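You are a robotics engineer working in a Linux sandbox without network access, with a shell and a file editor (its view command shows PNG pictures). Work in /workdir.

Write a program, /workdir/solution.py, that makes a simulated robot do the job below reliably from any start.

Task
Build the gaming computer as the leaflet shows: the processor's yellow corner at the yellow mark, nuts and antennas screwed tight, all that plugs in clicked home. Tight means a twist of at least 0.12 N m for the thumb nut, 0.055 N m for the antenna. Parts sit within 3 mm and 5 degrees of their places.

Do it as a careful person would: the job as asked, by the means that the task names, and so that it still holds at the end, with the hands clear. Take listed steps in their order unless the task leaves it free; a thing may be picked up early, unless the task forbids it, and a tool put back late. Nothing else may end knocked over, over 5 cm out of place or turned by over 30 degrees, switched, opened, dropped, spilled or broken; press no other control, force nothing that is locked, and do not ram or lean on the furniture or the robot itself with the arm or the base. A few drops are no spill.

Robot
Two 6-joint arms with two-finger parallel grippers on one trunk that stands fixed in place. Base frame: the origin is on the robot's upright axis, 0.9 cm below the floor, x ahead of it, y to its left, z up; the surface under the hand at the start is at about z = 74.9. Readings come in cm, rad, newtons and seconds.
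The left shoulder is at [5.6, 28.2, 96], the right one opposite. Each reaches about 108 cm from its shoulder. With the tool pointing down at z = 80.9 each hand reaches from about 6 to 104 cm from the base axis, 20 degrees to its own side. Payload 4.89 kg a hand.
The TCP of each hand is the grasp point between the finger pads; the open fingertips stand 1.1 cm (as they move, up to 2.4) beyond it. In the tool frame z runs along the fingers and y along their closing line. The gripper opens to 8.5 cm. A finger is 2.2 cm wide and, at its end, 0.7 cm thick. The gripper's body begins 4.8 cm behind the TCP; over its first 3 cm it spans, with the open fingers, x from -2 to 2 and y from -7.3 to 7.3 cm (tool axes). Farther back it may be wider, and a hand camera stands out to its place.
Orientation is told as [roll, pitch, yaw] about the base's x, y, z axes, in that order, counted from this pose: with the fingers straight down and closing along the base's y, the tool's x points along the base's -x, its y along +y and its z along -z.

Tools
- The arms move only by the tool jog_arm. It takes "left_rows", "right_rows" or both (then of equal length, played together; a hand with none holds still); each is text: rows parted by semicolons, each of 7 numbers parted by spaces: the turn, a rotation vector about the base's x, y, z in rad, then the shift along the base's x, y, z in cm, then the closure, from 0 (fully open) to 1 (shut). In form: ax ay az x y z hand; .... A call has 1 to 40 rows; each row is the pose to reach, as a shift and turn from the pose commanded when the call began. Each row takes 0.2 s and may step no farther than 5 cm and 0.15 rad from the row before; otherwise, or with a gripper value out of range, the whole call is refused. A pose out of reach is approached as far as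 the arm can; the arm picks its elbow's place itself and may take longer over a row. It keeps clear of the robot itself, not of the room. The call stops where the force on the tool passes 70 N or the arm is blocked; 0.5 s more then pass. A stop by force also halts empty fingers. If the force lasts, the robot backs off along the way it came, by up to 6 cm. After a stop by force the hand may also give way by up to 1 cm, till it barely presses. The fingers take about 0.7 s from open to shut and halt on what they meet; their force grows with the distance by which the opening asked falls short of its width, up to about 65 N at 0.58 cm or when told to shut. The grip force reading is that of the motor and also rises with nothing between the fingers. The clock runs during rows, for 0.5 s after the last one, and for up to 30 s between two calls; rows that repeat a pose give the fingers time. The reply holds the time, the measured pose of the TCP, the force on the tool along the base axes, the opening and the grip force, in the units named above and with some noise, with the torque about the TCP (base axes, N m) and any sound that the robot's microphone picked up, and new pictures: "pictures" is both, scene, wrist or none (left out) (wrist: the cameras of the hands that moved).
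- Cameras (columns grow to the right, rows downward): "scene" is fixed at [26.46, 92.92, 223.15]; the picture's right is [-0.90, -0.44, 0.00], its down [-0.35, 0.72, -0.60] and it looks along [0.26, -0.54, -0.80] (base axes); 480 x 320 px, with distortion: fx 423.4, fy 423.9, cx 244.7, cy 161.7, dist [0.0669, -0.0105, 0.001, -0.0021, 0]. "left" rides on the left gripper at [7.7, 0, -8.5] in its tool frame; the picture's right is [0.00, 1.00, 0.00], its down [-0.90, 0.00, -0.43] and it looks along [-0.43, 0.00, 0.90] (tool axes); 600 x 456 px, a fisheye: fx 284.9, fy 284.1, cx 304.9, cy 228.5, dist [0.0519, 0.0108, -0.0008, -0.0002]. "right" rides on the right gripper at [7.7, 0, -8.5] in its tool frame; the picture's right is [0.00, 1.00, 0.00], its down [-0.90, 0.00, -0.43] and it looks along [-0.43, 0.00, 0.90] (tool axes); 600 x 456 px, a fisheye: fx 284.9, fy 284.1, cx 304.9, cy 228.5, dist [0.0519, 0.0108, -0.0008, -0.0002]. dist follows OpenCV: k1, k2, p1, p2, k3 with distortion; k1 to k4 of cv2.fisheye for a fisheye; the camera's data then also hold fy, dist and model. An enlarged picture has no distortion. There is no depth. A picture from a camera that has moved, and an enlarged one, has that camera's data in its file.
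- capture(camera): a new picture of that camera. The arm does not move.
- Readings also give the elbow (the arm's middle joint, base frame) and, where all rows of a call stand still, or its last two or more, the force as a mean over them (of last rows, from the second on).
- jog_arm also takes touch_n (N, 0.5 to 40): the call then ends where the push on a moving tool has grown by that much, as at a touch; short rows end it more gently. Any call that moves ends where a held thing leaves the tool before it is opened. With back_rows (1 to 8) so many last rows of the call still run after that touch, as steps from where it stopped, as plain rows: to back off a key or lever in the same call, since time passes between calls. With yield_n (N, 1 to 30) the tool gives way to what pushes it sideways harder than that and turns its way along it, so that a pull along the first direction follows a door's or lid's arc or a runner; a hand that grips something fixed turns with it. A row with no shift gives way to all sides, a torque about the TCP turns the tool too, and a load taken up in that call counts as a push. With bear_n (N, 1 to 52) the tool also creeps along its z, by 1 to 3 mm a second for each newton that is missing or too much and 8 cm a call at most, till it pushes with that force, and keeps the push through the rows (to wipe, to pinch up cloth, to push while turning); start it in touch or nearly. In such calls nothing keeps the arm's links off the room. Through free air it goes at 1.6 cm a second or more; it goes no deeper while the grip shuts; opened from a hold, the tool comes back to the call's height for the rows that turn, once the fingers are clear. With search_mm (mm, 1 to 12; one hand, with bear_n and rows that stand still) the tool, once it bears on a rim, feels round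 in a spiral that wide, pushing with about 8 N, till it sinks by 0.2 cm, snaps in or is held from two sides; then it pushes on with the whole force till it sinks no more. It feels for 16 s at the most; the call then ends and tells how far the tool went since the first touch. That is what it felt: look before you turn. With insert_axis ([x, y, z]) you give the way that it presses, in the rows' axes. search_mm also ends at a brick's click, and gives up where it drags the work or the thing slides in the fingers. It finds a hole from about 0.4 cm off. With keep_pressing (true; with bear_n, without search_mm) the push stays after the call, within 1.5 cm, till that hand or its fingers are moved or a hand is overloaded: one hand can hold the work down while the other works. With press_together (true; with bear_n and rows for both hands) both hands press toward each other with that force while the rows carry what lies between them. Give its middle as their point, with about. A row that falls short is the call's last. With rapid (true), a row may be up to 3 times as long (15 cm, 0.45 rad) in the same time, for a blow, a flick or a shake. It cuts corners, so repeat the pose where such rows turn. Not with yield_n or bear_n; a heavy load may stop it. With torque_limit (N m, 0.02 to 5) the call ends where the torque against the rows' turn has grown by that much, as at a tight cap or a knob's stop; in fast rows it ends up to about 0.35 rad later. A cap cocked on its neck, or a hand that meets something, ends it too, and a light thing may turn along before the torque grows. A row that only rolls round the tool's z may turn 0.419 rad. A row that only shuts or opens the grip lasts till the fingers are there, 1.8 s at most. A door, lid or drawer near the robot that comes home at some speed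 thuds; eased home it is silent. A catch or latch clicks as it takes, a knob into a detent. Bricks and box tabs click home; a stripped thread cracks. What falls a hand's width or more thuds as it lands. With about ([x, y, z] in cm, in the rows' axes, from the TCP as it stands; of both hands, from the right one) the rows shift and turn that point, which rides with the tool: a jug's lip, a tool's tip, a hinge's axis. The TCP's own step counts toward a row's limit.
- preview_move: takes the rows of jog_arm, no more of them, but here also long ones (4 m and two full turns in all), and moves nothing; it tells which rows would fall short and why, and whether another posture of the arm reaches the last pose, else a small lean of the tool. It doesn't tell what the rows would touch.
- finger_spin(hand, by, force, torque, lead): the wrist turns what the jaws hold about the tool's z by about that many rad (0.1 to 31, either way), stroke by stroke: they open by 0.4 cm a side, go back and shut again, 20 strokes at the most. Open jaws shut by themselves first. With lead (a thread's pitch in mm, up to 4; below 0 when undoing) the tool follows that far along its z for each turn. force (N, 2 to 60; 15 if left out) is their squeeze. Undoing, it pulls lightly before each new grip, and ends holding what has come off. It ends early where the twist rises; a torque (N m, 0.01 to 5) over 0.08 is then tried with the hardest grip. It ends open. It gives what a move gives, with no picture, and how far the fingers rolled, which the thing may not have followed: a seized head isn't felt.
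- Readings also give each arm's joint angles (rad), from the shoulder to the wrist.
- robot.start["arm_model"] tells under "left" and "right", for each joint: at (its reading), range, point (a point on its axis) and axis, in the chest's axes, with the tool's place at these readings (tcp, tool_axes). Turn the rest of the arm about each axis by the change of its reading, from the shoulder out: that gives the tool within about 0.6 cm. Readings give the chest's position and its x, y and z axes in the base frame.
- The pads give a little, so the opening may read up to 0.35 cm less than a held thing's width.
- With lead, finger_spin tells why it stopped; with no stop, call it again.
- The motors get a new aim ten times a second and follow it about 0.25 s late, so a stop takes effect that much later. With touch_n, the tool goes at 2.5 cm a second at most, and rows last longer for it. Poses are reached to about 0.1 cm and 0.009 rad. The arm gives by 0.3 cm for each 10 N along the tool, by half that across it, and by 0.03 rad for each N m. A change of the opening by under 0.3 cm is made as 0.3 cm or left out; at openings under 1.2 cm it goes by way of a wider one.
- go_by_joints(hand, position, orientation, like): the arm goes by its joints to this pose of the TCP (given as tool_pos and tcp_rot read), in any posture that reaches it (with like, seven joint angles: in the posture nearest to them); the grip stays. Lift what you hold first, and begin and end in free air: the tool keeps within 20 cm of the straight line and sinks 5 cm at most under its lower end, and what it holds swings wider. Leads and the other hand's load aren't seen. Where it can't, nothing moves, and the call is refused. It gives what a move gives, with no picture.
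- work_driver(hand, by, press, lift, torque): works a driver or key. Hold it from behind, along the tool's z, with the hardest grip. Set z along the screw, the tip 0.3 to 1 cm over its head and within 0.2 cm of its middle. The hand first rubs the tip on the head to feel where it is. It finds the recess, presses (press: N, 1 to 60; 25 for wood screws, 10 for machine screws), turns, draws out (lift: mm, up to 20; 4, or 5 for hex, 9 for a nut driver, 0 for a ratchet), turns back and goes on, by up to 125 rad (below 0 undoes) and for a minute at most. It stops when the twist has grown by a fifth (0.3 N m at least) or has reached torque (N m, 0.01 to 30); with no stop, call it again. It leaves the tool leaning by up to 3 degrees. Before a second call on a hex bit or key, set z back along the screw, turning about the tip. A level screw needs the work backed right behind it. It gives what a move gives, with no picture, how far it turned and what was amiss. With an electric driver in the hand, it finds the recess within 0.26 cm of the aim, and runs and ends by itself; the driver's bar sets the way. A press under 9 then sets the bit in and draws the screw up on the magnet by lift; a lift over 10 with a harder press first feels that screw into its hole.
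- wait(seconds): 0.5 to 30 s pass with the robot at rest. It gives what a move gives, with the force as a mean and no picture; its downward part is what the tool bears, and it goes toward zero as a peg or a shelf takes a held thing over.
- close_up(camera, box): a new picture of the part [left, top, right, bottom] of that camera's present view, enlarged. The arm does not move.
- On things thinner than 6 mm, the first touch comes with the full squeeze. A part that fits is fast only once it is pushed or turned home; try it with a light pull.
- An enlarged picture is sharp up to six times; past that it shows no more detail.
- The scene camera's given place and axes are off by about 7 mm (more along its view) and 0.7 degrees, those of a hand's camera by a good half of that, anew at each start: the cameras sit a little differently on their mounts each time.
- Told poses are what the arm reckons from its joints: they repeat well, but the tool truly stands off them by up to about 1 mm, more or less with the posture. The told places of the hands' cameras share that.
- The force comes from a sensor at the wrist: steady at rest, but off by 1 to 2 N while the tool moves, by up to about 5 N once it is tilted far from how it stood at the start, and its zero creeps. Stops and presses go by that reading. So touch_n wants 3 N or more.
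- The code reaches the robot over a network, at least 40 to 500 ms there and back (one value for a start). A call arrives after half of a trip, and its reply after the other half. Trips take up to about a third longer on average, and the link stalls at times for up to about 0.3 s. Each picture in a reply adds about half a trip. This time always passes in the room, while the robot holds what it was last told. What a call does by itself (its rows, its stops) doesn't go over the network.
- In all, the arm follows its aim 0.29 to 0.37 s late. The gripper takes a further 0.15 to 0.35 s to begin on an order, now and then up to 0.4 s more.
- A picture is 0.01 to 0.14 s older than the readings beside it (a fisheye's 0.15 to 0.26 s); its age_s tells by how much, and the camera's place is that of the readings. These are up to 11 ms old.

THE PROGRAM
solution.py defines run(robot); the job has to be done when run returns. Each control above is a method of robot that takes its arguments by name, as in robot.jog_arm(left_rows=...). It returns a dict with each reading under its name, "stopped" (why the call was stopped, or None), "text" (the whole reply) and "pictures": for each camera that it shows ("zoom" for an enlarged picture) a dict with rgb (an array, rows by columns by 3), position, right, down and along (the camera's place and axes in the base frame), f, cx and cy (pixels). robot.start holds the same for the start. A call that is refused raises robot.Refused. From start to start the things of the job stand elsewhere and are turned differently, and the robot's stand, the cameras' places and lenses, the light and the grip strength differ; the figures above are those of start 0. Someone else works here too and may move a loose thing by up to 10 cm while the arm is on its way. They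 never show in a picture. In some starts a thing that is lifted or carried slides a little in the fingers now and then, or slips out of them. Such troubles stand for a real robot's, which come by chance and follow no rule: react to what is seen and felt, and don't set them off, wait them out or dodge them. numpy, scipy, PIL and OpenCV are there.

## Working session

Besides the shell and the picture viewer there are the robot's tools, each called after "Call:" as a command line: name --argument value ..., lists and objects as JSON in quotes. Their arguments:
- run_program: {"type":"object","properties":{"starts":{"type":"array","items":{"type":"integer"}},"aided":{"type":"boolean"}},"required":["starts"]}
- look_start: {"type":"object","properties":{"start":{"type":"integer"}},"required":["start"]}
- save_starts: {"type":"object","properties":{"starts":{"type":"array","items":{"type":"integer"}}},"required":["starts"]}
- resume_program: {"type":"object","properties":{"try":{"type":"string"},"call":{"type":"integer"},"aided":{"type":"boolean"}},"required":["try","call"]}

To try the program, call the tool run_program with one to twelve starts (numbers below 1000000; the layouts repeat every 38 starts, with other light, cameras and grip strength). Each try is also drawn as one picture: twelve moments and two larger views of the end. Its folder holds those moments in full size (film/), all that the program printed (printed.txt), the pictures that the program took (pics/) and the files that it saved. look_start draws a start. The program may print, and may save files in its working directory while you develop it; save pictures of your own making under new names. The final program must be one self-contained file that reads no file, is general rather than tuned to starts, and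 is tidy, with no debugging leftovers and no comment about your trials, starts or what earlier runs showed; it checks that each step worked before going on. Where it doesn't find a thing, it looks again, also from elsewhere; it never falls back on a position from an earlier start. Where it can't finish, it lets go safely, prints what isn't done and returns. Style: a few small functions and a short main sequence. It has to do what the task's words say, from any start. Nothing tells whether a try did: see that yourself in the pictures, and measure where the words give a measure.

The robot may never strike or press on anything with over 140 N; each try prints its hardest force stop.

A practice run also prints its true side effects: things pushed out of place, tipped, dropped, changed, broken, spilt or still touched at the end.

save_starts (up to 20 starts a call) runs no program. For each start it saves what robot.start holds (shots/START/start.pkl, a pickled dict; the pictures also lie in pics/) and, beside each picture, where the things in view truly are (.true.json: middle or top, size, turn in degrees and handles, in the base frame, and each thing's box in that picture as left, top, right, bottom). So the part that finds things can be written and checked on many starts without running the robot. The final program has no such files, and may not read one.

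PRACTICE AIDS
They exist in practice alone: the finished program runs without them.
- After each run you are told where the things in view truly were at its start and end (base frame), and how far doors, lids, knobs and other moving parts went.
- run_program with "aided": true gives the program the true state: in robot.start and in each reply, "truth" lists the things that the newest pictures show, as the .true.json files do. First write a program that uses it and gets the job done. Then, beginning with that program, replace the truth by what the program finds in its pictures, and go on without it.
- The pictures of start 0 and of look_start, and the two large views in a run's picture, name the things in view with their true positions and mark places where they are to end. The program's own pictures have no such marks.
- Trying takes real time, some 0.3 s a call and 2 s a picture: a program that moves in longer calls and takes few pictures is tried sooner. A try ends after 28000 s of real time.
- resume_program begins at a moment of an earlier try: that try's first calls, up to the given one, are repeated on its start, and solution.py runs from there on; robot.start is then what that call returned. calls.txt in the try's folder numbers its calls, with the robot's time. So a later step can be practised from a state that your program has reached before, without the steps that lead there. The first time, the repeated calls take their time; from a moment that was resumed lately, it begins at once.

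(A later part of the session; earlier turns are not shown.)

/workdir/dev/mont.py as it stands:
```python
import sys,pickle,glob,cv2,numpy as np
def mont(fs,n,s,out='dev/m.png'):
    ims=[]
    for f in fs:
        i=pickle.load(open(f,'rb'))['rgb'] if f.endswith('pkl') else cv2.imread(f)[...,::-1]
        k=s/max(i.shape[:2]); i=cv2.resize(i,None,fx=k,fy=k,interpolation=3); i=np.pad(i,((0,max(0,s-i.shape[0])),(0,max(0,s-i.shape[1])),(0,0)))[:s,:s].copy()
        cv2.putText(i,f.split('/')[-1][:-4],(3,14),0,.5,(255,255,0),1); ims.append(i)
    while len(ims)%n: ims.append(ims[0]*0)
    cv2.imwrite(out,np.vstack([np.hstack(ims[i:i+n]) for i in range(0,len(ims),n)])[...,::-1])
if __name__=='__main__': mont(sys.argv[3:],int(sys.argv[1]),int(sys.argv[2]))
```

```bash
cd /workdir; cat src/g_bench.py src/h_survey.py src/j_skills.py
```

```text
# ------------------------------------------------------------------------------------------------------- bench

class Bench:
    """The robot, and what it knows of the things on the table."""

    def __init__(self, robot):
        self.robot, self.arms = robot, [Arm(robot, "left"), Arm(robot, "right")]
        self.frame, self.things, self.parts = None, [], []

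    def other(self, arm):
        return self.arms[arm is self.arms[0]]

    def obstacles(self, *but):
        table = box(30, 250, -150, 150, 0, self.frame.pose[2, 3] if self.frame else 0)[None]
        return np.concatenate([table] + [thing.solids for thing in self.things if thing not in but])

    def move(self, thing, place):
        """Notes a thing's new pose; what sits in it goes along."""
        for part in self.parts:
            if part.holder is thing:
                part.pose = place @ inv(thing.pose) @ part.pose
        thing.pose = place
        for arm in self.arms:
            if arm.load is thing:
                arm.hold = inv(arm.tool) @ place

    def look(self, arm, points, margin=1.0):
        """An enlarged picture of some points and of so many cm around them."""
        lens = self.robot.start["pictures"][arm.side]
        local = apply(inv(arm.tool @ arm.mount @ arm.lens), points)
        angle = np.arctan2(norm(local[:, :2]), local[:, 2])[:, None]
        pixels = [lens["cx"], lens["cy"]] + lens["f"] * unit(local[:, :2]) * (angle + lens["dist"][0] * angle ** 3)
        border = margin * lens["f"] / norm(local)[:, None]
        size = np.array(lens["rgb"].shape[1::-1])
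        low, high = np.clip([(pixels - border).min(0), (pixels + border).max(0)], 0, size)
        half = np.clip((high - low) / 2, max(50, 0.3 * max(high - low)), 220)
        middle = np.clip((low + high) / 2, half, size - half)
        reply = self.robot.close_up(camera=arm.side, box=[int(side) for side in (*middle - half, *middle + half)])
        return View(reply["pictures"]["zoom"], arm, np.concatenate([each.body for each in self.arms]))

    def room(self, arm, tools, enough):
        """How far the arm and its load stay from everything else at each of these poses."""
        solids = arm.solids(tools)
        if arm.load:
            solids = np.concatenate([solids, carry(tools @ arm.hold, arm.load.shape.solids)], 1)
        return np.minimum(clearance(solids, self.obstacles(arm.load), enough),
                          clearance(solids, self.other(arm).body, 2 * enough) / 2)

    def route(self, arm, goal):
        """A free way to a pose, as straight as can be; None if there is none."""
        ends = arm.posture(np.array([arm.aim, goal]))
        margins = self.room(arm, np.array([arm.aim, goal]), 2.5) - 0.15
        lifts = [(0, 0), (3, 3), (6, 6), (10, 10), (15, 15), (22, 22), *RANDOM.uniform(0, 28, (80, 2))]
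        for attempt, lift in enumerate(lifts):
            vias = ends.copy()
            vias[:, 2] += lift
            if attempt > 5:
                vias += RANDOM.normal(size=(2, 6)) * [0.1, 8, 0, 0.2, 0.2, 0.3] * RANDOM.uniform(0, 1.3, (2, 1))
                vias = np.array([vias[0], vias.mean(0) + RANDOM.uniform(0, 1, 6) * [0, -25, 12, 0, 0, 0], vias[1]])
            tools = arm.path([ends[0], *in_reach(vias)[:3 * attempt], ends[1]])
            needed = np.minimum(*(margin + 0.2 * gap(tools, end)[0] for margin, end in zip(margins, (arm.aim, goal))))
            if (self.room(arm, tools, 2.5) >= np.minimum(needed, 2.4)).all():
                return tools
        return None

    def travel(self, arm, goal):
        tools = self.route(arm, goal)
        if tools is None:
            raise Trouble(f"the {arm.side} arm has no free way")
        stopped = arm.jog([*tools, goal])["stopped"]
        if stopped:
            raise Trouble(f"the {arm.side} arm was stopped on its way: {stopped}")

    def park(self, arm):
        aside = pose([42, 52 * arm.sign, 112]) @ DOWN
        if gap(arm.aim, aside)[0] > 1:
            self.travel(arm, aside)

    def viewpoints(self, arm, target, distance, slant=0.6):
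        """Free poses of the tool from which its camera sees a point from above, past the fingers."""
        count = 500
        lean = unit(RANDOM.normal(size=(count, 3)) * [1, 1, 0]) * slant * RANDOM.random((count, 1)) ** 0.5
        eye = arm.mount[:3, 3] + distance * unit(Z - 0.2 * X)
        tools = pose(target, lean) @ pose(turn=RANDOM.uniform(-np.pi, np.pi, (count, 1)) * Z) @ DOWN @ pose(-eye)
        tools = tools[arm.spare(tools) > 1]
        return tools[self.room(arm, tools, 3) >= 3] if len(tools) else tools


# ------------------------------------------------------------------------------------------------------ survey

FACING = np.arange(-0.75, 0.76, 0.15) - np.pi / 2


def upright(xs, ys, zs, yaws):
    """Upright poses on a grid of places and turns."""
    rows = np.array(np.meshgrid(xs, ys, zs, yaws)).reshape(4, -1).T
    return pose(rows[:, :3], rows[:, 3:] * Z)


def placed(views, shape, guess, sigma, blockers=np.zeros((0, 4, 3)), axes=None):
    """The pose near a guess at which a shape fits the pictures, and the share of its edges that they show.

    sigma: how far it may have shifted along and turned about the axes, by default the base's at its middle."""
    axes = pose(apply(guess, corners(shape.solids).mean(0))) if axes is None else axes
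    cameras, local = inv(np.array([view.pose for view in views])), inv(axes) @ guess
    x, share = fit([(view, shape, np.concatenate([view.blockers, blockers])) for view in views],
                   lambda x: cameras @ axes @ pose(x[:3], x[3:]) @ local, np.array(sigma))
    return axes @ pose(x[:3], x[3:]) @ local, share


def found(name, views, shape, guesses, jitter):
    """The thing at the best of some coarse guesses."""
    poses, scores = search(views, shape, guesses, jitter)
    if scores[0] < 0.9:
        raise Trouble(f"the {name} is not to be seen")
    scale = norm(poses[0, :3, 0])
    return Thing(name, shape, scale, poses[0] @ scaling(1 / scale))


def spread_out(bench, arm, target, distances):
    """Viewpoints at these distances that differ as much as they can."""
    chosen = [arm.aim]
    for distance in distances:
        tools = bench.viewpoints(arm, target, distance)
        if len(tools):
            apart = [np.minimum(gap(tools, T)[1], 1.3) + gap(tools @ arm.mount, T @ arm.mount)[0] / 25 for T in chosen]
            chosen.append(tools[np.min(apart, 0).argmax()])
    return sorted(chosen[1:], key=lambda tool: arm.posture(tool)[5])


def adjust(bench, frame_views, pad_views, sigma):
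    """Finds where the cameras truly sit, and the frame's pose and size, from pictures of it and of the pads."""
    frame, pads = bench.frame, open_pads()
    marks, pad_marks = corners(FRAME.solids)[::7], corners(pads.solids)

    def rays(view, shape, guess, points):
        place, share = placed([view], shape, guess, sigma, axes=view.pose if shape is pads else None)
        return unit(apply(inv(view.pose) @ place, points)), 500 * (share > 0.5)

    seen = [rays(view, frame.shape, frame.pose, marks * frame.scale) for view in frame_views]
    seen += [rays(view, pads, view.tool, pad_marks) for view in pad_views]
    spreads = np.r_[2, 2, 2, 0.1, 0.05, [0.3] * 6, [0.007] * 6, [0.05] * 3 * len(frame_views)]

    def unpack(x):
        lenses = dict(zip(bench.arms, pose(x[5:11].reshape(2, 3), x[11:17].reshape(2, 3))))
        return pose(x[:3]) @ frame.pose @ pose(turn=x[3] * Z), frame.scale + x[4], lenses, x[17:].reshape(-1, 3)

    def misses(x):
        place, scale, lenses, arm_errors = unpack(x * spreads)
        points = [apply(place, marks * scale) + error for error in arm_errors]
        points += [apply(view.tool, pad_marks) for view in pad_views]
        return np.hstack([x] + [np.ravel(unit(apply(inv(view.told @ lenses[view.arm]), where)) - ray) * weight
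                                for view, where, (ray, weight) in zip(frame_views + pad_views, points, seen)])

    place, scale, lenses, _ = unpack(least_squares(misses, 0 * spreads, loss="soft_l1", f_scale=1.5).x * spreads)
    bench.frame = bench.things[0] = Thing("frame", FRAME, scale, place)
    for arm in bench.arms:
        arm.lens = lenses[arm]


def calibrate(bench):
    frame_views, pad_views = [], []
    for arm in bench.arms[::-1]:
        bench.park(bench.other(arm))
        for tool in spread_out(bench, arm, bench.frame.centre, (22, 22, 40, 30)):
            bench.travel(arm, tool)
            frame_views.append(bench.look(arm, corners(bench.frame.solids)))
        pad_views.append(bench.look(arm, corners(arm.body[:2])))
        pad_views[-1].blockers = arm.body[:0]
    for sigma in ([0.4, 0.4, 0.5, 0.01, 0.01, 0.01], [0.1, 0.1, 0.1, 0.004, 0.004, 0.004]):
        adjust(bench, frame_views, pad_views, sigma)


def resting(part):
    """The part on each of the sides that it can rest on, with its middle over the origin."""
    turns = pose(turn=np.pi / 2 * np.array([0 * X, X, -X, 2 * X, Y, -Y])) @ pose(-part.middle)
    points = corners(carry(turns, part.shape.solids))
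    heights = np.ptp(points[..., 2], axis=1)
    steady = (heights < 2.1 * heights.min()) | (np.arange(6) == 0)
    return (pose(-points[..., 2:].min(1) * Z) @ turns)[steady]


def spot(bench, views, part, middle, radius):
    """The likeliest pose of a part that rests somewhere near a point, and its score."""
    step = np.clip(np.sort(np.ptp(corners(part.shape.solids), axis=0))[1] / 3, 0.8, 1.8)
    span = np.arange(-radius, radius + step, step)
    guesses = upright(middle[0] + span, middle[1] + span, bench.frame.pose[2, 3] + 0.3, np.arange(24) * np.pi / 12)
    guesses = (guesses[:, None] @ resting(part)).reshape(-1, 4, 4)
    poses, scores = search(views, part.shape, guesses, [step / 2, step / 2, 0.4, 0.1, 0.1, 0.1, 0])
    return sharpen(views, part, poses[0])


def sharpen(views, part, guess):
    """The best fit of a part near a rough guess or near that guess turned end for end, and its score."""
    fits = []
    for flip in about(part.middle, np.c_[np.zeros((4, 3)), np.pi * np.array([0 * X, X, Y, Z])]):
        rough = search(views, part.shape, (guess @ flip)[None], [0.4, 0.4, 0.3, 0.07, 0.07, 0.05, 0], 600)[0][0]
        place, share = placed(views, part.shape, rough, [0.3, 0.3, 0.3, 0.05, 0.05, 0.05], axes=rough @ pose(part.middle))
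        fits.append((likeness(views, part.shape, place[None], 0.05, 900)[0] / 3 + share, share, place))
    score, _, place = max(fits, key=lambda each: each[0])
    return place, score


def watch(bench, views, thing, sigma, axes=None):
    """Moves a thing's model onto its pictures; false if they don't show it near where it was."""
    blockers = np.concatenate([other.cores for other in bench.things if other is not thing])
    place, share = placed(views, thing.shape, thing.pose, sigma, blockers, axes)
    score = likeness(views[-1:], thing.shape, place[None], 0.05, 600)[0]
    note(views, thing, place, share, score, blockers)
    if share + score / 3 < 0.6:
        return False
    bench.move(thing, place)
    return True


def overview(bench):
    """A picture from high above each half of the table."""
    for arm in bench.arms:
        bench.travel(arm, pose([74, 3 + 25 * arm.sign, 121], -0.2 * Y) @ DOWN)
    return [bench.look(arm, [(x, arm.tool[1, 3] + y, 75) for x, y in ((60, 0), (85, -38), (85, 38), (190, 0))])
            for arm in bench.arms]


def find_tray(bench, view, shape):
    frame, side = bench.frame, view.arm.side
    filled = joined(shape, *(kind.shape.moved(pose(nest)) for _, kind, where, nest, _ in STEPS
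                             if where == side and kind is not GRAPHICS_CARD)).moved(scaling(frame.scale))
    _, y, z = frame.pose[:3, 3]
    guesses = upright(np.arange(62, 102, 2.5), y + view.arm.sign * np.arange(15, 48, 2.5), z, FACING)
    rough = found(side + " tray", [view], filled, guesses, [1, 1, 0, 0, 0, 0.06, 0])
    return Thing(rough.name, shape, frame.scale, placed([view], filled, rough.pose, [0.2, 0.2, 0, 0, 0, 0.01])[0])


def survey(bench):
    """Finds the frame, the leaflet and the trays with their parts, and where the cameras truly sit."""
    views = overview(bench)
    guesses = upright(np.arange(62, 102, 3), np.arange(-33, 40, 3), 74.5, np.arange(0, 2 * np.pi, 0.2))
    bench.frame = found("frame", views, FRAME, guesses, [1.2, 1.2, 0.6, 0, 0, 0.08, 0.03])
    _, y, z = bench.frame.pose[:3, 3]
    guesses = upright(np.arange(88, 130, 3), y + np.arange(-36, 37, 3), z, FACING)
    bench.things = [bench.frame, found("leaflet", views, LEAFLET, guesses, [1.5, 1.5, 0, 0, 0, 0.06, 0.02]),
                    Thing("room for the trays", hull(55, 115, -75, 75, 0, 11), 1, pose(z * Z))]
    calibrate(bench)
    trays = {view.arm.side: find_tray(bench, view, shape) for view, shape in zip(views, (LEFT_TRAY, RIGHT_TRAY))}
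    bench.parts = [Part(name, kind, trays[side], nest, seat) for name, kind, side, nest, seat in STEPS]
    bench.things[2:] = [*trays.values(), *bench.parts]


# ------------------------------------------------------------------------------------------------------ skills

def hover(bench, arm, tool):
    """Goes to where the hand and its load are clear of all that may stand under a pose."""
    bench.park(bench.other(arm))
    low = corners(carry(tool @ arm.hold, arm.load.shape.solids) if arm.load else carry(tool, gripper(arm.opening)))
    bench.travel(arm, arm.above(tool, max(bench.frame.pose[2, 3] + 12 - low[:, 2].min(), 7)))


def close_on(bench, arm, part, grip):
    """Goes from just outside a grip into it and shuts the jaws."""
    if arm.line(part.pose @ grip.tool, step=0.5, touch_n=6)["stopped"]:
        raise Trouble("the fingers met something on the way to it")
    arm.jaws(0)
    if not -0.45 < arm.width - grip.width < 0.3:
        raise Trouble("the jaws did not get it")
    part.holder, arm.load, arm.hold = arm, part, inv(arm.tool) @ part.pose
    arm.hold[1, 3] -= apply(arm.hold, grip.tool[:3, 3])[1]


def pick(bench, arm, part, grip):
    arm.opening = min(grip.width + SLACK, WIDEST)
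    hover(bench, arm, part.pose @ grip.tool)
    tilt = 0.002 if part.holder else 0.03
    views = [bench.look(arm, corners(part.solids), 2)]
    if not watch(bench, views, part, [0.2, 0.2, 0.03, tilt, tilt, 0.02]):
        raise Trouble("it is not where it was")
    bench.travel(arm, part.pose @ pose(grip.out) @ grip.tool)
    views.append(bench.look(arm, corners(part.solids)))
    if not watch(bench, views, part, [0.08, 0.08, 0.08, tilt, tilt, 0.01]):
        raise Trouble("it is not where it was")
    arm.line(part.pose @ pose(grip.out - 1.5 * unit(grip.out)) @ grip.tool)
    close_on(bench, arm, part, grip)
    arm.shift(2.5 * Z, step=0.6)


def watch_load(bench, arm, views, doubt):
    """Sees how the part lies between the pads."""
    pads = arm.tool @ pose((fingertip(arm.width) - 1) * Z)
    if not watch(bench, views, arm.load, doubt * np.array([1, 0.1, 1, 0.05, 0.25, 0.05]), pads):
        raise Trouble("it is not in the fingers as it was")


def watch_frame(bench, views, doubt):
    if not watch(bench, views, bench.frame, doubt * np.array([1, 1, 0.7, 0, 0, 0.03])):
        raise Trouble("the frame is not where it was")


def line_up(bench, arm, part):
    """Brings the held part just over the mouth of its seat."""
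    def over(height):
        return pose(height * Z) @ bench.frame.pose @ part.seat @ inv(arm.hold)

    mouth = part.kind.sinks * part.scale
    hover(bench, arm, over(0))
    view = bench.look(arm, np.vstack([corners(bench.frame.solids), corners(part.solids)]))
    watch_frame(bench, [view], 0.2)
    watch_load(bench, arm, [view], 0.1)
    bench.travel(arm, over(mouth + 1.5))
    view = bench.look(arm, corners(part.solids), 2.5)
    watch_frame(bench, [view], 0.06)
    watch_load(bench, arm, [view], 0.06)
    arm.line(over(mouth + 0.4), rest=2)


def height_left(bench, part):
    return (inv(bench.frame.pose @ part.seat) @ part.pose)[2, 3]
```

```bash
cd /workdir; cat dev/x_dbg.py dev/x_mech.py dev/build.py
```

```text
import pickle,re,time,types
np.set_printoptions(precision=2,suppress=True,linewidth=220)
N=[0]; LOG=[]
def log(*a):
    with open('log.txt','a') as f: print(*a,file=f)
def note(views,thing,place,share,score,blockers):
    v=views[-1]; im=np.ascontiguousarray(v.rgb[...,::-1]); P=inv(v.pose)@place
    try:
        px,tn,*_=edge_rows(v,thing.shape,np.concatenate([blockers,v.blockers]),P,[P])
        for p,t in zip(px,tn): cv2.line(im,tuple(np.rint((p-2*t)*16).astype(int).tolist()),tuple(np.rint((p+2*t)*16).astype(int).tolist()),(255,0,255),1,8,4)
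    except Exception as e: log(e)
    cv2.imwrite('w%04d_%s.jpg'%(N[0],thing.name.split()[-1]),im)
    log('    watch',thing.name,'%.2f %.2f'%(share,score),apply(place,thing.middle)-thing.centre,np.degrees(rotvec(place@inv(thing.pose))).round(1))
class Spy:
    def __init__(s,r): s.r=r; s.start=r.start; s.Refused=r.Refused; s.bench=None
    def __getattr__(s,n):
        def f(**k):
            r=getattr(s.r,n)(**k); N[0]+=1
            if n not in('close_up','preview_move'):
                sd=k.get('hand') or ('left' if 'left_rows' in k else 'right')
                ex={a:b for a,b in r.items() if not re.match('left|right|chest|clock|text|pictures|truth|stopped',a)}
                log(N[0],'%.0fs'%r['clock'],sd[0],n[:3],k.get(sd+'_rows','').count(';')+1,{a:b for a,b in k.items() if 'rows' not in a and a!='hand'} or '',np.array(r[sd+'_tool_pos']),'F',np.array(r[sd+'_force']),'Mz',r[sd+'_wrist_torque'][2],'w',r[sd+'_gripper_width'],(r['stopped'] or '')[:110],ex or '')
            return r
        return f
def snap(b,tag):
    sp=b.robot; st=dict(start={k:v for k,v in sp.start.items() if k!='truth'},n=N[0],k=b.frame.scale,lens=[a.lens for a in b.arms],op=[a.opening for a in b.arms],aim=[a.aim for a in b.arms],poses=[t.pose for t in b.things],lk=b.things[1].scale,
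       parts=[(p.done,p.seat,b.things.index(p.holder) if p.holder in b.things else None) for p in b.parts])
    st['start']['pictures']={k:{a:(c.shape if a=='rgb' else c) for a,c in v.items()} for k,v in st['start']['pictures'].items()}
    pickle.dump(st,open('snap_%s.pkl'%tag,'wb')); log('== snap',tag,'call',N[0])
def restore(robot,blob):
    import base64; st=pickle.loads(base64.b64decode(blob)); sp=Spy(robot); sp.start=st['start']; N[0]=st['n']
    for v in sp.start['pictures'].values(): v['rgb']=np.zeros(v['rgb'],np.uint8)
    b=Bench(sp); k=st['k']; P=st['poses']
    b.things=[Thing('frame',FRAME,k,P[0]),Thing('leaflet',LEAFLET,st['lk'],P[1]),Thing('left tray',LEFT_TRAY,k,P[2]),Thing('right tray',RIGHT_TRAY,k,P[3])]; b.frame=b.things[0]
    b.parts=[Part(n,kd,b.things[2+(sd=='right')],a,c) for n,kd,sd,a,c in STEPS]; b.things+=b.parts
    for p,T,(d,seat,h) in zip(b.parts,P[4:],st['parts']): p.pose,p.done,p.holder=T,d,None if h is None else b.things[h]; p.seat[:3,:3]=seat[:3,:3]
    for a,l,o,m in zip(b.arms,st['lens'],st['op'],st['aim']):
        a.lens,a.opening,a.aim,a.tool,a.width=l,o,m,m,o
    return b
def begin(robot):
    if 'BLOB' in globals(): return restore(robot,BLOB)
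    b=Bench(Spy(robot)); survey(b); return b
def direct(b,p):
    obs=b.obstacles(p); G=grips_of(p); M=G[G.mounts]; T=p.turns if p.kind.torque else p.turns[:1]
    A=[grip_costs(a,M,p.pose@T,obs,3) for a in b.arms]; B=[grip_costs(a,M,pose(.25*Z)@b.frame.pose@p.seat@p.turns,obs,3)+(0 if p.kind.torque else 1.5*(np.arange(p.kind.turns)>0)[:,None]) for a in b.arms]
    c=np.array([x.min(0)+y.min(0) for x,y in zip(A,B)]); i,j=np.unravel_index(c.argmin(),c.shape)
    p.pose=p.pose@T[A[i][:,j].argmin()]; p.seat=p.seat@p.turns[B[i][:,j].argmin()]
    log('plan',i,c.min(),np.degrees(np.arccos(-M.tool[j,2,2])).round(),M.width[j]); return b.arms[i],M[j]
def run(robot):
    b=begin(robot)
    for i,p in enumerate(b.parts):
      if p.done: continue
      snap(b,i); log('=====',p.name)
      try:
        if p.kind is GRAPHICS_CARD:
            p.pose,_=spot(b,overview(b)[1:],p,p.centre,12); p.holder=None
        a,g=direct(b,p); pick(b,a,p,g); line_up(b,a,p)
        a.shift(-(height_left(b,p)+.4)*Z,step=.15,touch_n=4); log('  left %.2f'%height_left(b,p))
        base=a.aim; z=base[:3,2]
        for F in (8,16,26,38,50) if p.kind.clicks else (6,) if p.kind.torque else (8,20):
            f=-F*Z; r=a.line(pose(.015*(f+z*(z@f))+(a.tool-base)[2,3]*Z)@base,step=.2); log('  left %.2f'%height_left(b,p))
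            if 'click' in r['text']: break
        a.line(pose((a.tool-base)[2,3]*Z)@base)
        if p.kind.torque:
            for _ in range(6):
                r=a.read(b.robot.finger_spin(hand=a.side,by=12.6,lead=1.5,torque=p.kind.torque*1.4,force=20)); a.aim=a.tool; log(r['text'].split('clock')[0][:400])
                if r['stopped']: break
        a.load=None; p.holder=b.frame; a.jaws(g.width+.6); a.shift(norm(g.out)*Z,step=.8)
        v=b.look(a,corners(p.solids),2.5); watch_frame(b,[v],.1); p.pose=b.frame.pose@p.seat; watch(b,[v],p,[.05,.05,.2,.01,.01,.01]); p.done=True
        bench=b; b.travel(a,a.above(a.aim,8))
      except Trouble as e:
        print(p.name,e); break
import sys,glob
extra=sys.argv[1:]
src=''.join(open(f).read() for f in sorted(glob.glob('/workdir/src/*.py')))
open('/workdir/dev/lib.py','w').write(src)
open('/workdir/solution.py','w').write(src.rstrip()+'\n'+''.join('\n\n'+open(f).read() for f in extra))
```

```bash
cd /workdir; cat runs/014_start0/log.txt | cut -c1-260; ls runs/014_start0
```

```text
1 2s l jog 7  [ 73.98  28.01 120.93] F [-0.2  0.6 -0.9] Mz -0.02 w 8.52  
2 4s r jog 6  [ 73.98 -22.   120.99] F [-0.1  0.  -0.3] Mz 0.0 w 8.52  
5 16s l jog 14  [ 41.95  51.93 111.95] F [ 0.3  0.1 -0.8] Mz 0.01 w 8.52  
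6 21s r jog 19  [75.83  2.19 90.11] F [ 0.2 -0.2 -0.2] Mz 0.01 w 8.52  
8 25s r jog 12  [ 62.71   5.65 103.37] F [ 0.6 -0.2 -1.7] Mz 0.03 w 8.52  
10 31s r jog 22  [77.94 -1.2  89.75] F [-0.7  1.5  0. ] Mz -0.1 w 8.52  
12 35s r jog 17  [65.98  4.99 94.  ] F [-0.4  0.2 -1.3] Mz 0.05 w 8.52  
15 42s r jog 23  [ 42.02 -51.96 112.  ] F [ 0.4  0.7 -0.1] Mz -0.02 w 8.52  
16 47s l jog 20  [79.96 12.4  95.04] F [ 0.7 -1.1  1.2] Mz -0.1 w 8.52  
18 51s l jog 16  [74.65  4.8  89.68] F [ 0.4 -0.8  0.4] Mz 0.04 w 8.52  
20 56s l jog 17  [ 65.2   -8.87 102.47] F [-0.9  1.2 -1.9] Mz -0.1 w 8.52  
22 60s l jog 14  [77.82  2.58 90.25] F [ 0.6  0.2 -1.3] Mz 0.02 w 8.52  
== snap 0 call 24
===== processor
plan 0 1.0828393977941808 0.0 2.9010696071396547
25 76s l jog 33  [71.76 38.48 89.18] F [ 0.5 -0.2 -0.8] Mz -0.02 w 3.6  
    watch processor 0.85 3.01 [-0.05  0.07 -0.  ] [-0.   0.  -0.5]
27 82s l jog 26  [71.67 38.58 80.96] F [-0.3 -0.4 -0.5] Mz 0.0 w 3.6  
    watch processor 0.83 2.86 [-0.01 -0.02 -0.03] [ 0.  0. -0.]
29 84s l jog 2  [71.69 38.58 79.43] F [ 0.3  0.2 -0.3] Mz 0.02 w 3.6  
30 86s l jog 3 {'touch_n': 6} [71.7  38.56 78.62] F [ 0.6 -0.2  0.3] Mz 0.01 w 3.6  
31 88s l jog 2  [71.7  38.56 78.66] F [ 0.7 -0.4  0.9] Mz 0.02 w 3.0  
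32 90s l jog 6  [71.67 38.57 81.11] F [-0.3  0.3 -1.3] Mz -0.01 w 3.0  
33 98s l jog 34  [81.35  9.91 89.44] F [ 0.6 -0.3 -0.5] Mz 0.01 w 3.0  
    watch frame 0.73 1.28 [-0.01  0.05  0.04] [0. 0. 0.]
    watch processor 0.82 2.18 [0.   0.   0.02] [-0.3 -0.   0. ]
35 101s l jog 4  [81.37  9.92 81.48] F [-0.1 -0.3 -0.8] Mz 0.02 w 3.0  
    watch frame 0.72 0.38 [-0.01 -0.05  0.04] [ 0.  0. -0.]
    watch processor 0.79 2.24 [ 0.   -0.03  0.01] [-0.3 -0.  -0. ]
37 103s l jog 3  [81.27  9.87 80.42] F [ 0.1  0.3 -0.8] Mz 0.0 w 2.95  
38 105s l jog 9 {'touch_n': 4} [81.32  9.9  79.79] F [0.4 0.  0.9] Mz -0.01 w 2.95 stopped in row 8 (left hand): the force on the tool changed by as much as was asked; the commanded pose now li 
  left 0.06
39 107s l jog 3  [81.32  9.9  79.78] F [-0.6  0.6  3.6] Mz 0.0 w 2.95  
  left 0.05
40 108s l jog 3  [81.36  9.88 79.78] F [-1.1  0.9  9.3] Mz 0.03 w 2.95  
  left 0.05
41 110s l jog 2  [81.36  9.87 79.77] F [0.2 0.1 8.8] Mz 0.04 w 2.95  
42 112s l jog 2  [81.36  9.88 79.77] F [ 0.5 -0.1 -0.6] Mz 0.02 w 3.55  
43 114s l jog 4  [81.29  9.94 81.45] F [ 0.4  0.2 -0.9] Mz 0.0 w 3.55  
    watch frame 0.82 0.39 [ 0.03 -0.01 -0.05] [ 0.  0. -0.]
    watch processor 0.88 2.66 [0.03 0.   0.13] [-0.4  0.   0. ]
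45 116s l jog 4  [81.3   9.94 89.47] F [ 0.5 -0.1 -1.5] Mz 0.0 w 3.55  
== snap 1 call 45
===== cooler
plan 0 0.0 0.0 5.464343438105514
46 120s l jog 14  [75.59 26.92 88.8 ] F [ 0.8 -0.5 -0.6] Mz -0.02 w 6.17  
    watch cooler 0.71 1.67 [-0.14  0.05  0.09] [-0.  -0.1 -0.4]
48 122s l jog 4  [75.47 26.99 82.5 ] F [ 0.1 -0.1  0.1] Mz -0.01 w 6.17  
    watch cooler 0.71 1.53 [-0.01 -0.01  0.03] [-0.1 -0.   0. ]
50 125s l jog 2  [75.44 26.98 80.99] F [ 0.4 -0.3 -0.1] Mz 0.0 w 6.17  
51 127s l jog 5 {'touch_n': 6} [75.45 26.99 79.05] F [ 0.1 -0.4 -0.3] Mz 0.01 w 6.17  
52 129s l jog 2  [75.46 26.99 79.06] F [ 0.1 -0.3 -0.3] Mz 0.02 w 5.47  
53 132s l jog 6  [75.44 27.01 81.52] F [-0.1 -0.2 -3.5] Mz -0.01 w 5.47  
54 138s l jog 26  [81.41  9.92 90.56] F [ 0.1 -0.5 -2.3] Mz 0.0 w 5.47  
    watch frame 0.77 1.73 [ 0.01 -0.01 -0.01] [0. 0. 0.]
    watch cooler 0.58 1.12 [-0.09 -0.   -0.16] [-0.1  1.   0.2]
56 140s l jog 4  [81.42  9.92 84.35] F [ 0.2  0.6 -2.6] Mz 0.02 w 5.47  
    watch frame 0.77 0.63 [0.   0.01 0.04] [0. 0. 0.]
    watch cooler 0.51 1.04 [ 0.   -0.    0.01] [0.1 0.1 0. ]
58 143s l jog 3  [81.39  9.89 83.32] F [-1.4 -0.2 -2.2] Mz 0.1 w 5.47  
59 146s l jog 17 {'touch_n': 4} [81.37  9.9  82.17] F [ 0.5 -0.1 -2.4] Mz 0.04 w 5.47 stopped in row 11 (left hand): the force on the tool changed by as much as was asked; the commanded pose now l 
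  left 0.74
60 148s l jog 3  [81.37  9.92 82.16] F [-0.9  0.5  2.9] Mz 0.03 w 5.47  
  left 0.73
61 149s l jog 3  [81.38  9.92 82.15] F [-1.7  1.2  8.6] Mz 0.04 w 5.47  
  left 0.72
62 151s l jog 2  [81.38  9.92 82.15] F [-1.4  1.3  8.7] Mz 0.06 w 5.47  
63 153s l jog 2  [81.38  9.92 82.16] F [ 0.1 -0.3 -0.3] Mz 0.03 w 6.12  
64 155s l jog 6  [81.4   9.91 85.07] F [ 0.1 -0.2 -1.1] Mz 0.0 w 6.12  
    watch frame 0.73 0.49 [-0.01  0.01  0.  ] [ 0.  0. -0.]
    watch cooler 0.76 1.70 [0.06 0.02 0.21] [-0.5  0.  -0.6]
66 158s l jog 4  [81.43  9.89 93.09] F [ 0.   0.2 -0.9] Mz -0.01 w 6.12  
== snap 2 call 66
===== first thumb nut
plan 0 0.0 0.0 1.8678119388433392
67 162s l jog 12  [77.36 35.85 89.33] F [ 0.1 -0.1 -0.5] Mz 0.01 w 2.59  
    watch first thumb nut 0.70 1.21 [-0.11  0.07 -0.  ] [ 0.  0. -0.]
69 164s l jog 4  [77.3  35.85 84.06] F [0.6 0.2 0.2] Mz 0.02 w 2.59  
    watch first thumb nut 0.71 1.39 [ 0.   -0.02 -0.06] [ 0.  0. -0.]
71 166s l jog 2  [77.3  35.86 82.54] F [ 0.1 -0.2  0. ] Mz 0.01 w 2.59  
72 168s l jog 5 {'touch_n': 6} [77.3  35.86 80.76] F [ 0.5 -0.5 -0.3] Mz 0.0 w 2.59  
73 170s l jog 2  [77.31 35.86 80.77] F [ 0.9 -0.3 -0.3] Mz 0.01 w 1.8  
74 172s l jog 6  [77.31 35.87 83.22] F [-0.1 -0.3 -1.6] Mz 0.0 w 1.8  
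75 175s l jog 8  [81.35 14.86 92.43] F [ 0.3  0.2 -1.5] Mz 0.01 w 1.8  
    watch frame 0.63 0.86 [-0.01  0.05  0.01] [0. 0. 0.]
    watch first thumb nut 0.74 2.17 [0.   0.01 0.05] [1.7 0.  0. ]
77 177s l jog 4  [81.34 14.99 86.43] F [ 0.  -0.5 -0.5] Mz 0.03 w 1.8  
    watch frame 0.69 0.35 [-0.01  0.01  0.03] [ 0.  0. -0.]
    watch first thumb nut 0.73 2.07 [ 0.01 -0.03 -0.02] [-0.9 -0.1 -0. ]
79 180s l jog 3  [81.35 14.96 85.38] F [ 0.5 -0.5 -0.2] Mz 0.01 w 1.8  
80 183s l jog 15 {'touch_n': 4} [81.35 14.93 84.16] F [ 0.1 -0.6  0.1] Mz 0.01 w 1.8 stopped in row 11 (left hand): the force on the tool changed by as much as was asked; the commanded pose now l 
  left 0.36
81 184s l jog 2  [81.35 14.93 84.16] F [-0.7 -0.5  3.7] Mz 0.03 w 1.8  
  left 0.36
82 185s l jog 2  [81.36 14.93 84.16] F [-2.  -1.4  0.2] Mz 0.03 w 1.8  
83 240s l fin 1 {'by': 12.6, 'lead': 1.5, 'torque': 0.16799999999999998, 'force': 20} [81.4  14.85 84.08] F [ 0.5 -0.4 -0.3] Mz 0.0 w 2.71  {'fingers rolled': 12.601, 'strokes': 5}

84 297s l fin 1 {'by': 12.6, 'lead': 1.5, 'torque': 0.16799999999999998, 'force': 20} [81.41 14.9  84.08] F [0.2 0.3 0. ] Mz 0.0 w 2.64  {'fingers rolled': 12.601, 'strokes': 5}

85 355s l fin 1 {'by': 12.6, 'lead': 1.5, 'torque': 0.16799999999999998, 'force': 20} [81.48 14.97 83.94] F [ 0.2 -0.2 -0.8] Mz 0.02 w 2.64  {'fingers rolled': 12.601, 'strokes': 5}

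86 385s l fin 1 {'by': 12.6, 'lead': 1.5, 'torque': 0.16799999999999998, 'force': 20} [81.36 14.99 83.92] F [ 0.8  0.2 -0.3] Mz 0.02 w 2.71 the twist at the wrist rose to the torque asked for {'fingers rolled': 3.456, 'strokes': 3}

87 387s l jog 2  [81.36 14.99 83.92] F [ 0.2  0.1 -0.4] Mz 0.02 w 2.45  
88 389s l jog 6  [81.35 14.99 87.21] F [ 0.6  0.1 -1.1] Mz -0.01 w 2.45  
    watch frame 0.74 0.14 [ 0.04  0.06 -0.  ] [0. 0. 0.]
    watch first thumb nut 0.84 2.28 [-0.01 -0.01 -0.01] [ 0.1 -0.1 -0. ]
90 391s l jog 4  [81.35 15.02 95.2 ] F [ 0.8  0.2 -1.1] Mz 0.0 w 2.45  
== snap 3 call 90
===== second thumb nut
plan 0 0.0 0.0 1.8678119388433392
91 394s l jog 9  [77.57 40.36 89.42] F [ 0.6 -0.4 -0.8] Mz 0.02 w 2.45  
    watch second thumb nut 0.77 1.38 [-0.09  0.08 -0.  ] [0. 0. 0.]
93 397s l jog 4  [77.48 40.35 84.08] F [ 0.7 -0.2  0. ] Mz 0.01 w 2.45  
    watch second thumb nut 0.75 1.27 [ 0.01 -0.01 -0.05] [ 0. -0.  0.]
95 399s l jog 2  [77.48 40.35 82.57] F [ 0.1 -0.5 -0.8] Mz 0.01 w 2.45  
96 401s l jog 5 {'touch_n': 6} [77.48 40.38 80.77] F [0.9 0.1 0. ] Mz 0.0 w 2.45  
97 402s l jog 2  [77.48 40.38 80.78] F [ 1.  -0.1  0.1] Mz 0.01 w 1.85  
98 405s l jog 6  [77.48 40.38 83.22] F [ 0.9  0.2 -1.2] Mz -0.01 w 1.85  
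99 409s l jog 15  [81.32  5.11 92.52] F [ 0.7  0.6 -1. ] Mz 0.0 w 1.85  
    watch frame 0.76 1.35 [-0.01 -0.03 -0.03] [ 0.   0.  -0.1]
    watch second thumb nut 0.76 2.35 [ 0.   -0.02 -0.06] [ 0.1 -0.   0. ]
101 411s l jog 4  [81.36  5.11 86.56] F [ 1.  -0.1 -0.4] Mz 0.01 w 1.85  
    watch frame 0.75 0.41 [-0.01 -0.07  0.02] [ 0.  0. -0.]
    watch second thumb nut 0.87 1.72 [ 0.01 -0.04  0.03] [ 0.  -0.1  0. ]
103 414s l jog 3  [81.36  5.09 85.45] F [ 1.  -0.3 -0.8] Mz 0.01 w 1.85  
104 416s l jog 15 {'touch_n': 4} [81.31  5.01 84.17] F [ 0.8  0.  -0.2] Mz 0.02 w 1.8 stopped in row 11 (left hand): the force on the tool changed by as much as was asked; the commanded pose now l 
  left 0.34
105 418s l jog 2  [81.31  5.01 84.17] F [-0.1 -2.5  1.5] Mz 0.03 w 1.8  
  left 0.34
106 419s l jog 2  [81.31  5.01 84.17] F [ 0.3 -3.  -0.3] Mz 0.01 w 1.8  
107 472s l fin 1 {'by': 12.6, 'lead': 1.5, 'torque': 0.16799999999999998, 'force': 20} [81.32  5.07 84.05] F [0.9 0.  0.2] Mz -0.01 w 2.76  {'fingers rolled': 12.601, 'strokes': 5}

108 527s l fin 1 {'by': 12.6, 'lead': 1.5, 'torque': 0.16799999999999998, 'force': 20} [81.33  5.15 83.89] F [ 0.9  0.2 -0.9] Mz 0.01 w 2.76  {'fingers rolled': 12.601, 'strokes': 5}

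109 582s l fin 1 {'by': 12.6, 'lead': 1.5, 'torque': 0.16799999999999998, 'force': 20} [81.36  5.05 83.82] F [ 0.7 -0.3 -0.5] Mz 0.01 w 2.76  {'fingers rolled': 12.601, 'strokes': 5}

110 609s l fin 1 {'by': 12.6, 'lead': 1.5, 'torque': 0.16799999999999998, 'force': 20} [81.32  5.12 83.84] F [ 1.3 -0.3 -0.8] Mz 0.01 w 2.64 the twist at the wrist rose to the torque asked for {'fingers rolled': 1.152, 'strokes': 3}

111 611s l jog 2  [81.32  5.12 83.84] F [ 1.4 -0.1 -0.5] Mz 0.01 w 2.35  
112 614s l jog 6  [81.32  5.12 87.14] F [ 1.1  0.3 -1.1] Mz 0.0 w 2.35  
    watch frame 0.92 0.18 [-0.01  0.08 -0.03] [0. 0. 0.]
    watch second thumb nut 0.82 2.01 [ 0.03  0.01 -0.02] [-0.1  0.1  0. ]
114 616s l jog 4  [81.31  5.11 95.13] F [ 1.3  0.  -1.2] Mz 0.0 w 2.35  
== snap 4 call 114
===== first fan
plan 0 0.4951083589971171 0.0 4.967584943732286
115 620s l jog 13  [87.84 23.09 88.94] F [ 0.8 -0.4 -0.6] Mz 0.01 w 5.64  
    watch first fan 0.86 2.18 [-0.18 -0.05 -0.02] [ 0.   0.  -0.3]
117 622s l jog 4  [87.7  22.98 80.87] F [ 0.5  0.  -0.7] Mz 0.02 w 5.64  
    watch first fan 0.90 2.18 [ 0.01 -0.02 -0.08] [ 0.  -0.  -0.1]
119 624s l jog 2  [87.75 22.98 79.31] F [ 0.7  0.3 -0.7] Mz 0.0 w 5.64  
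120 626s l jog 4 {'touch_n': 6} [87.74 22.98 77.94] F [ 0.6  0.2 -0.4] Mz 0.02 w 5.64  
121 628s l jog 2  [87.74 22.97 77.96] F [ 0.5  0.1 -0.5] Mz 0.02 w 4.97  
122 631s l jog 6  [87.73 22.95 80.43] F [ 0.6  0.2 -0.9] Mz -0.03 w 4.97  
123 634s l jog 12  [84.11  9.99 90.43] F [ 0.7 -0.1 -0.2] Mz 0.0 w 4.97  
    watch frame 0.71 1.15 [-0.02  0.07 -0.03] [0. 0. 0.]
    watch first fan 0.79 1.89 [-0.   -0.04  0.01] [ 0.5 -0.  -0. ]
125 637s l jog 4  [84.01 10.17 85.33] F [ 1.3  0.  -0.5] Mz 0.02 w 4.97  
    watch frame 0.65 0.29 [ 0.03 -0.06  0.03] [ 0.  0. -0.]
    watch first fan 0.77 1.85 [0.   0.04 0.05] [ 0.3 -0.   0. ]
127 639s l jog 3  [84.11 10.02 84.22] F [ 0.9  0.1 -0.1] Mz 0.01 w 4.97  
128 641s l jog 10 {'touch_n': 4} [84.04 10.03 83.62] F [ 1.1 -0.5  0.5] Mz 0.01 w 4.97 stopped in row 7 (left hand): the force on the tool changed by as much as was asked; the commanded pose now li 
  left 0.22
129 643s l jog 3  [84.05 10.04 83.62] F [-2.6 -0.6  4.4] Mz -0.08 w 4.97  
  left 0.22
130 644s l jog 3  [84.04 10.03 83.6 ] F [-2.3  0.3 10.6] Mz -0.05 w 4.97  
  left 0.20
131 646s l jog 2  [84.04 10.03 83.6 ] F [-2.   0.6 10.6] Mz -0.05 w 4.97  
132 648s l jog 2  [84.06 10.02 83.52] F [ 1.5  0.3 -0.1] Mz 0.02 w 5.64  
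133 650s l jog 5  [84.11 10.07 85.91] F [ 1.4  0.2 -0.9] Mz 0.0 w 5.64  
    watch frame 0.75 0.38 [-0.    0.01 -0.01] [ 0.  0. -0.]
    watch first fan 0.87 2.09 [-0.03 -0.05  0.15] [0.2 0.  0. ]
135 652s l jog 4  [84.13 10.05 93.83] F [ 1.1 -0.1 -1.3] Mz -0.02 w 5.64  
== snap 5 call 135
===== second fan
plan 0 0.8016479696473138 7.0 4.967584943732286
136 656s l jog 14  [86.68 29.84 89.01] F [ 0.2 -0.1 -0.7] Mz 0.01 w 5.64  
    watch second fan 0.87 2.44 [-0.04  0.02 -0.02] [-0.   0.  -0.3]
138 662s l jog 21  [86.61 29.82 80.93] F [ 0.4  0.3 -0.3] Mz -0.01 w 5.64  
    watch second fan 0.45 -0.18 [ 0.03 -0.   -0.07] [ 0.  0. -0.]
calls.txt
film
film.png
log.txt
pics
printed.txt
snap_0.pkl
snap_1.pkl
snap_2.pkl
snap_3.pkl
snap_4.pkl
snap_5.pkl
solution.py
w0026_processor.jpg
w0028_processor.jpg
w0034_frame.jpg
w0034_processor.jpg
w0036_frame.jpg
w0036_processor.jpg
w0044_frame.jpg
w0044_processor.jpg
w0047_cooler.jpg
w0049_cooler.jpg
w0055_cooler.jpg
w0055_frame.jpg
w0057_cooler.jpg
w0057_frame.jpg
w0065_cooler.jpg
w0065_frame.jpg
w0068_nut.jpg
w0070_nut.jpg
w0076_frame.jpg
w0076_nut.jpg
w0078_frame.jpg
w0078_nut.jpg
w0089_frame.jpg
w0089_nut.jpg
w0092_nut.jpg
w0094_nut.jpg
w0100_frame.jpg
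w0100_nut.jpg
w0102_frame.jpg
w0102_nut.jpg
w0113_frame.jpg
w0113_nut.jpg
w0116_fan.jpg
w0118_fan.jpg
w0124_fan.jpg
w0124_frame.jpg
w0126_fan.jpg
w0126_frame.jpg
w0134_fan.jpg
w0134_frame.jpg
w0137_fan.jpg
w0139_fan.jpg
```

```bash
cd /workdir; tail -14 runs/014_start2/log.txt | cut -c1-260; ls runs/014_start2
```

```text
16 50s l jog 27  [ 75.81 -13.62  89.4 ] F [ 0.5  0.8 -0.1] Mz 0.01 w 8.51  
18 55s l jog 18  [ 73.54  -0.06 102.29] F [-1.3  1.4  0.9] Mz 0.1 w 8.51  
20 59s l jog 14  [ 74.83 -16.18  89.34] F [-1.   0.7  2.6] Mz -0.03 w 8.51  
22 64s l jog 18  [75.52 -4.5  93.82] F [-0.6  0.6  0.5] Mz 0.06 w 8.51  
== snap 0 call 24
===== processor
plan 0 1.19716676653785 15.0 2.6915191021900533
25 74s l jog 9  [74.35 23.18 88.24] F [1.4 0.1 1.3] Mz 0.04 w 3.38  
    watch processor 0.89 2.93 [-0.1   0.13 -0.  ] [-0.   0.   0.2]
27 76s l jog 4  [74.2  23.36 79.82] F [-0.4  0.5  0.9] Mz -0.02 w 3.38  
    watch processor 0.84 2.43 [ 0.    0.01 -0.  ] [-0.  0.  0.]
29 78s l jog 2  [74.22 23.36 78.32] F [0.8 1.2 1. ] Mz 0.03 w 3.38  
30 80s l jog 3 {'touch_n': 6} [74.24 23.35 77.59] F [0.4 1.  1.4] Mz 0.0 w 3.38  
31 81s l jog 2  [74.22 23.34 77.62] F [0.7 0.7 1.1] Mz 0.0 w 0.0 stopped in row 2 (left hand): the held thing left the tool; the commanded pose is now the measured one 
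calls.txt
film
film.png
log.txt
pics
printed.txt
snap_0.pkl
solution.py
w0026_processor.jpg
w0028_processor.jpg
```

```bash
cd /workdir; python dev/mont.py 3 520 runs/014_start0/w0044_processor.jpg runs/014_start0/w0065_cooler.jpg runs/014_start0/w0113_nut.jpg runs/014_start0/w0134_fan.jpg runs/014_start0/w0139_fan.jpg runs/014_start2/w0028_processor.jpg; sed -n 80,90p runs/014_start0/calls.txt | cut -c1-400
```

```text
80 182.6 s jog_arm
81 183.9 s jog_arm
82 185.3 s jog_arm
83 239.7 s finger_spin
84 297.3 s finger_spin
85 355.3 s finger_spin
86 384.6 s finger_spin
87 386.6 s jog_arm
88 388.8 s jog_arm
89 389.1 s close_up
90 391.3 s jog_arm
```

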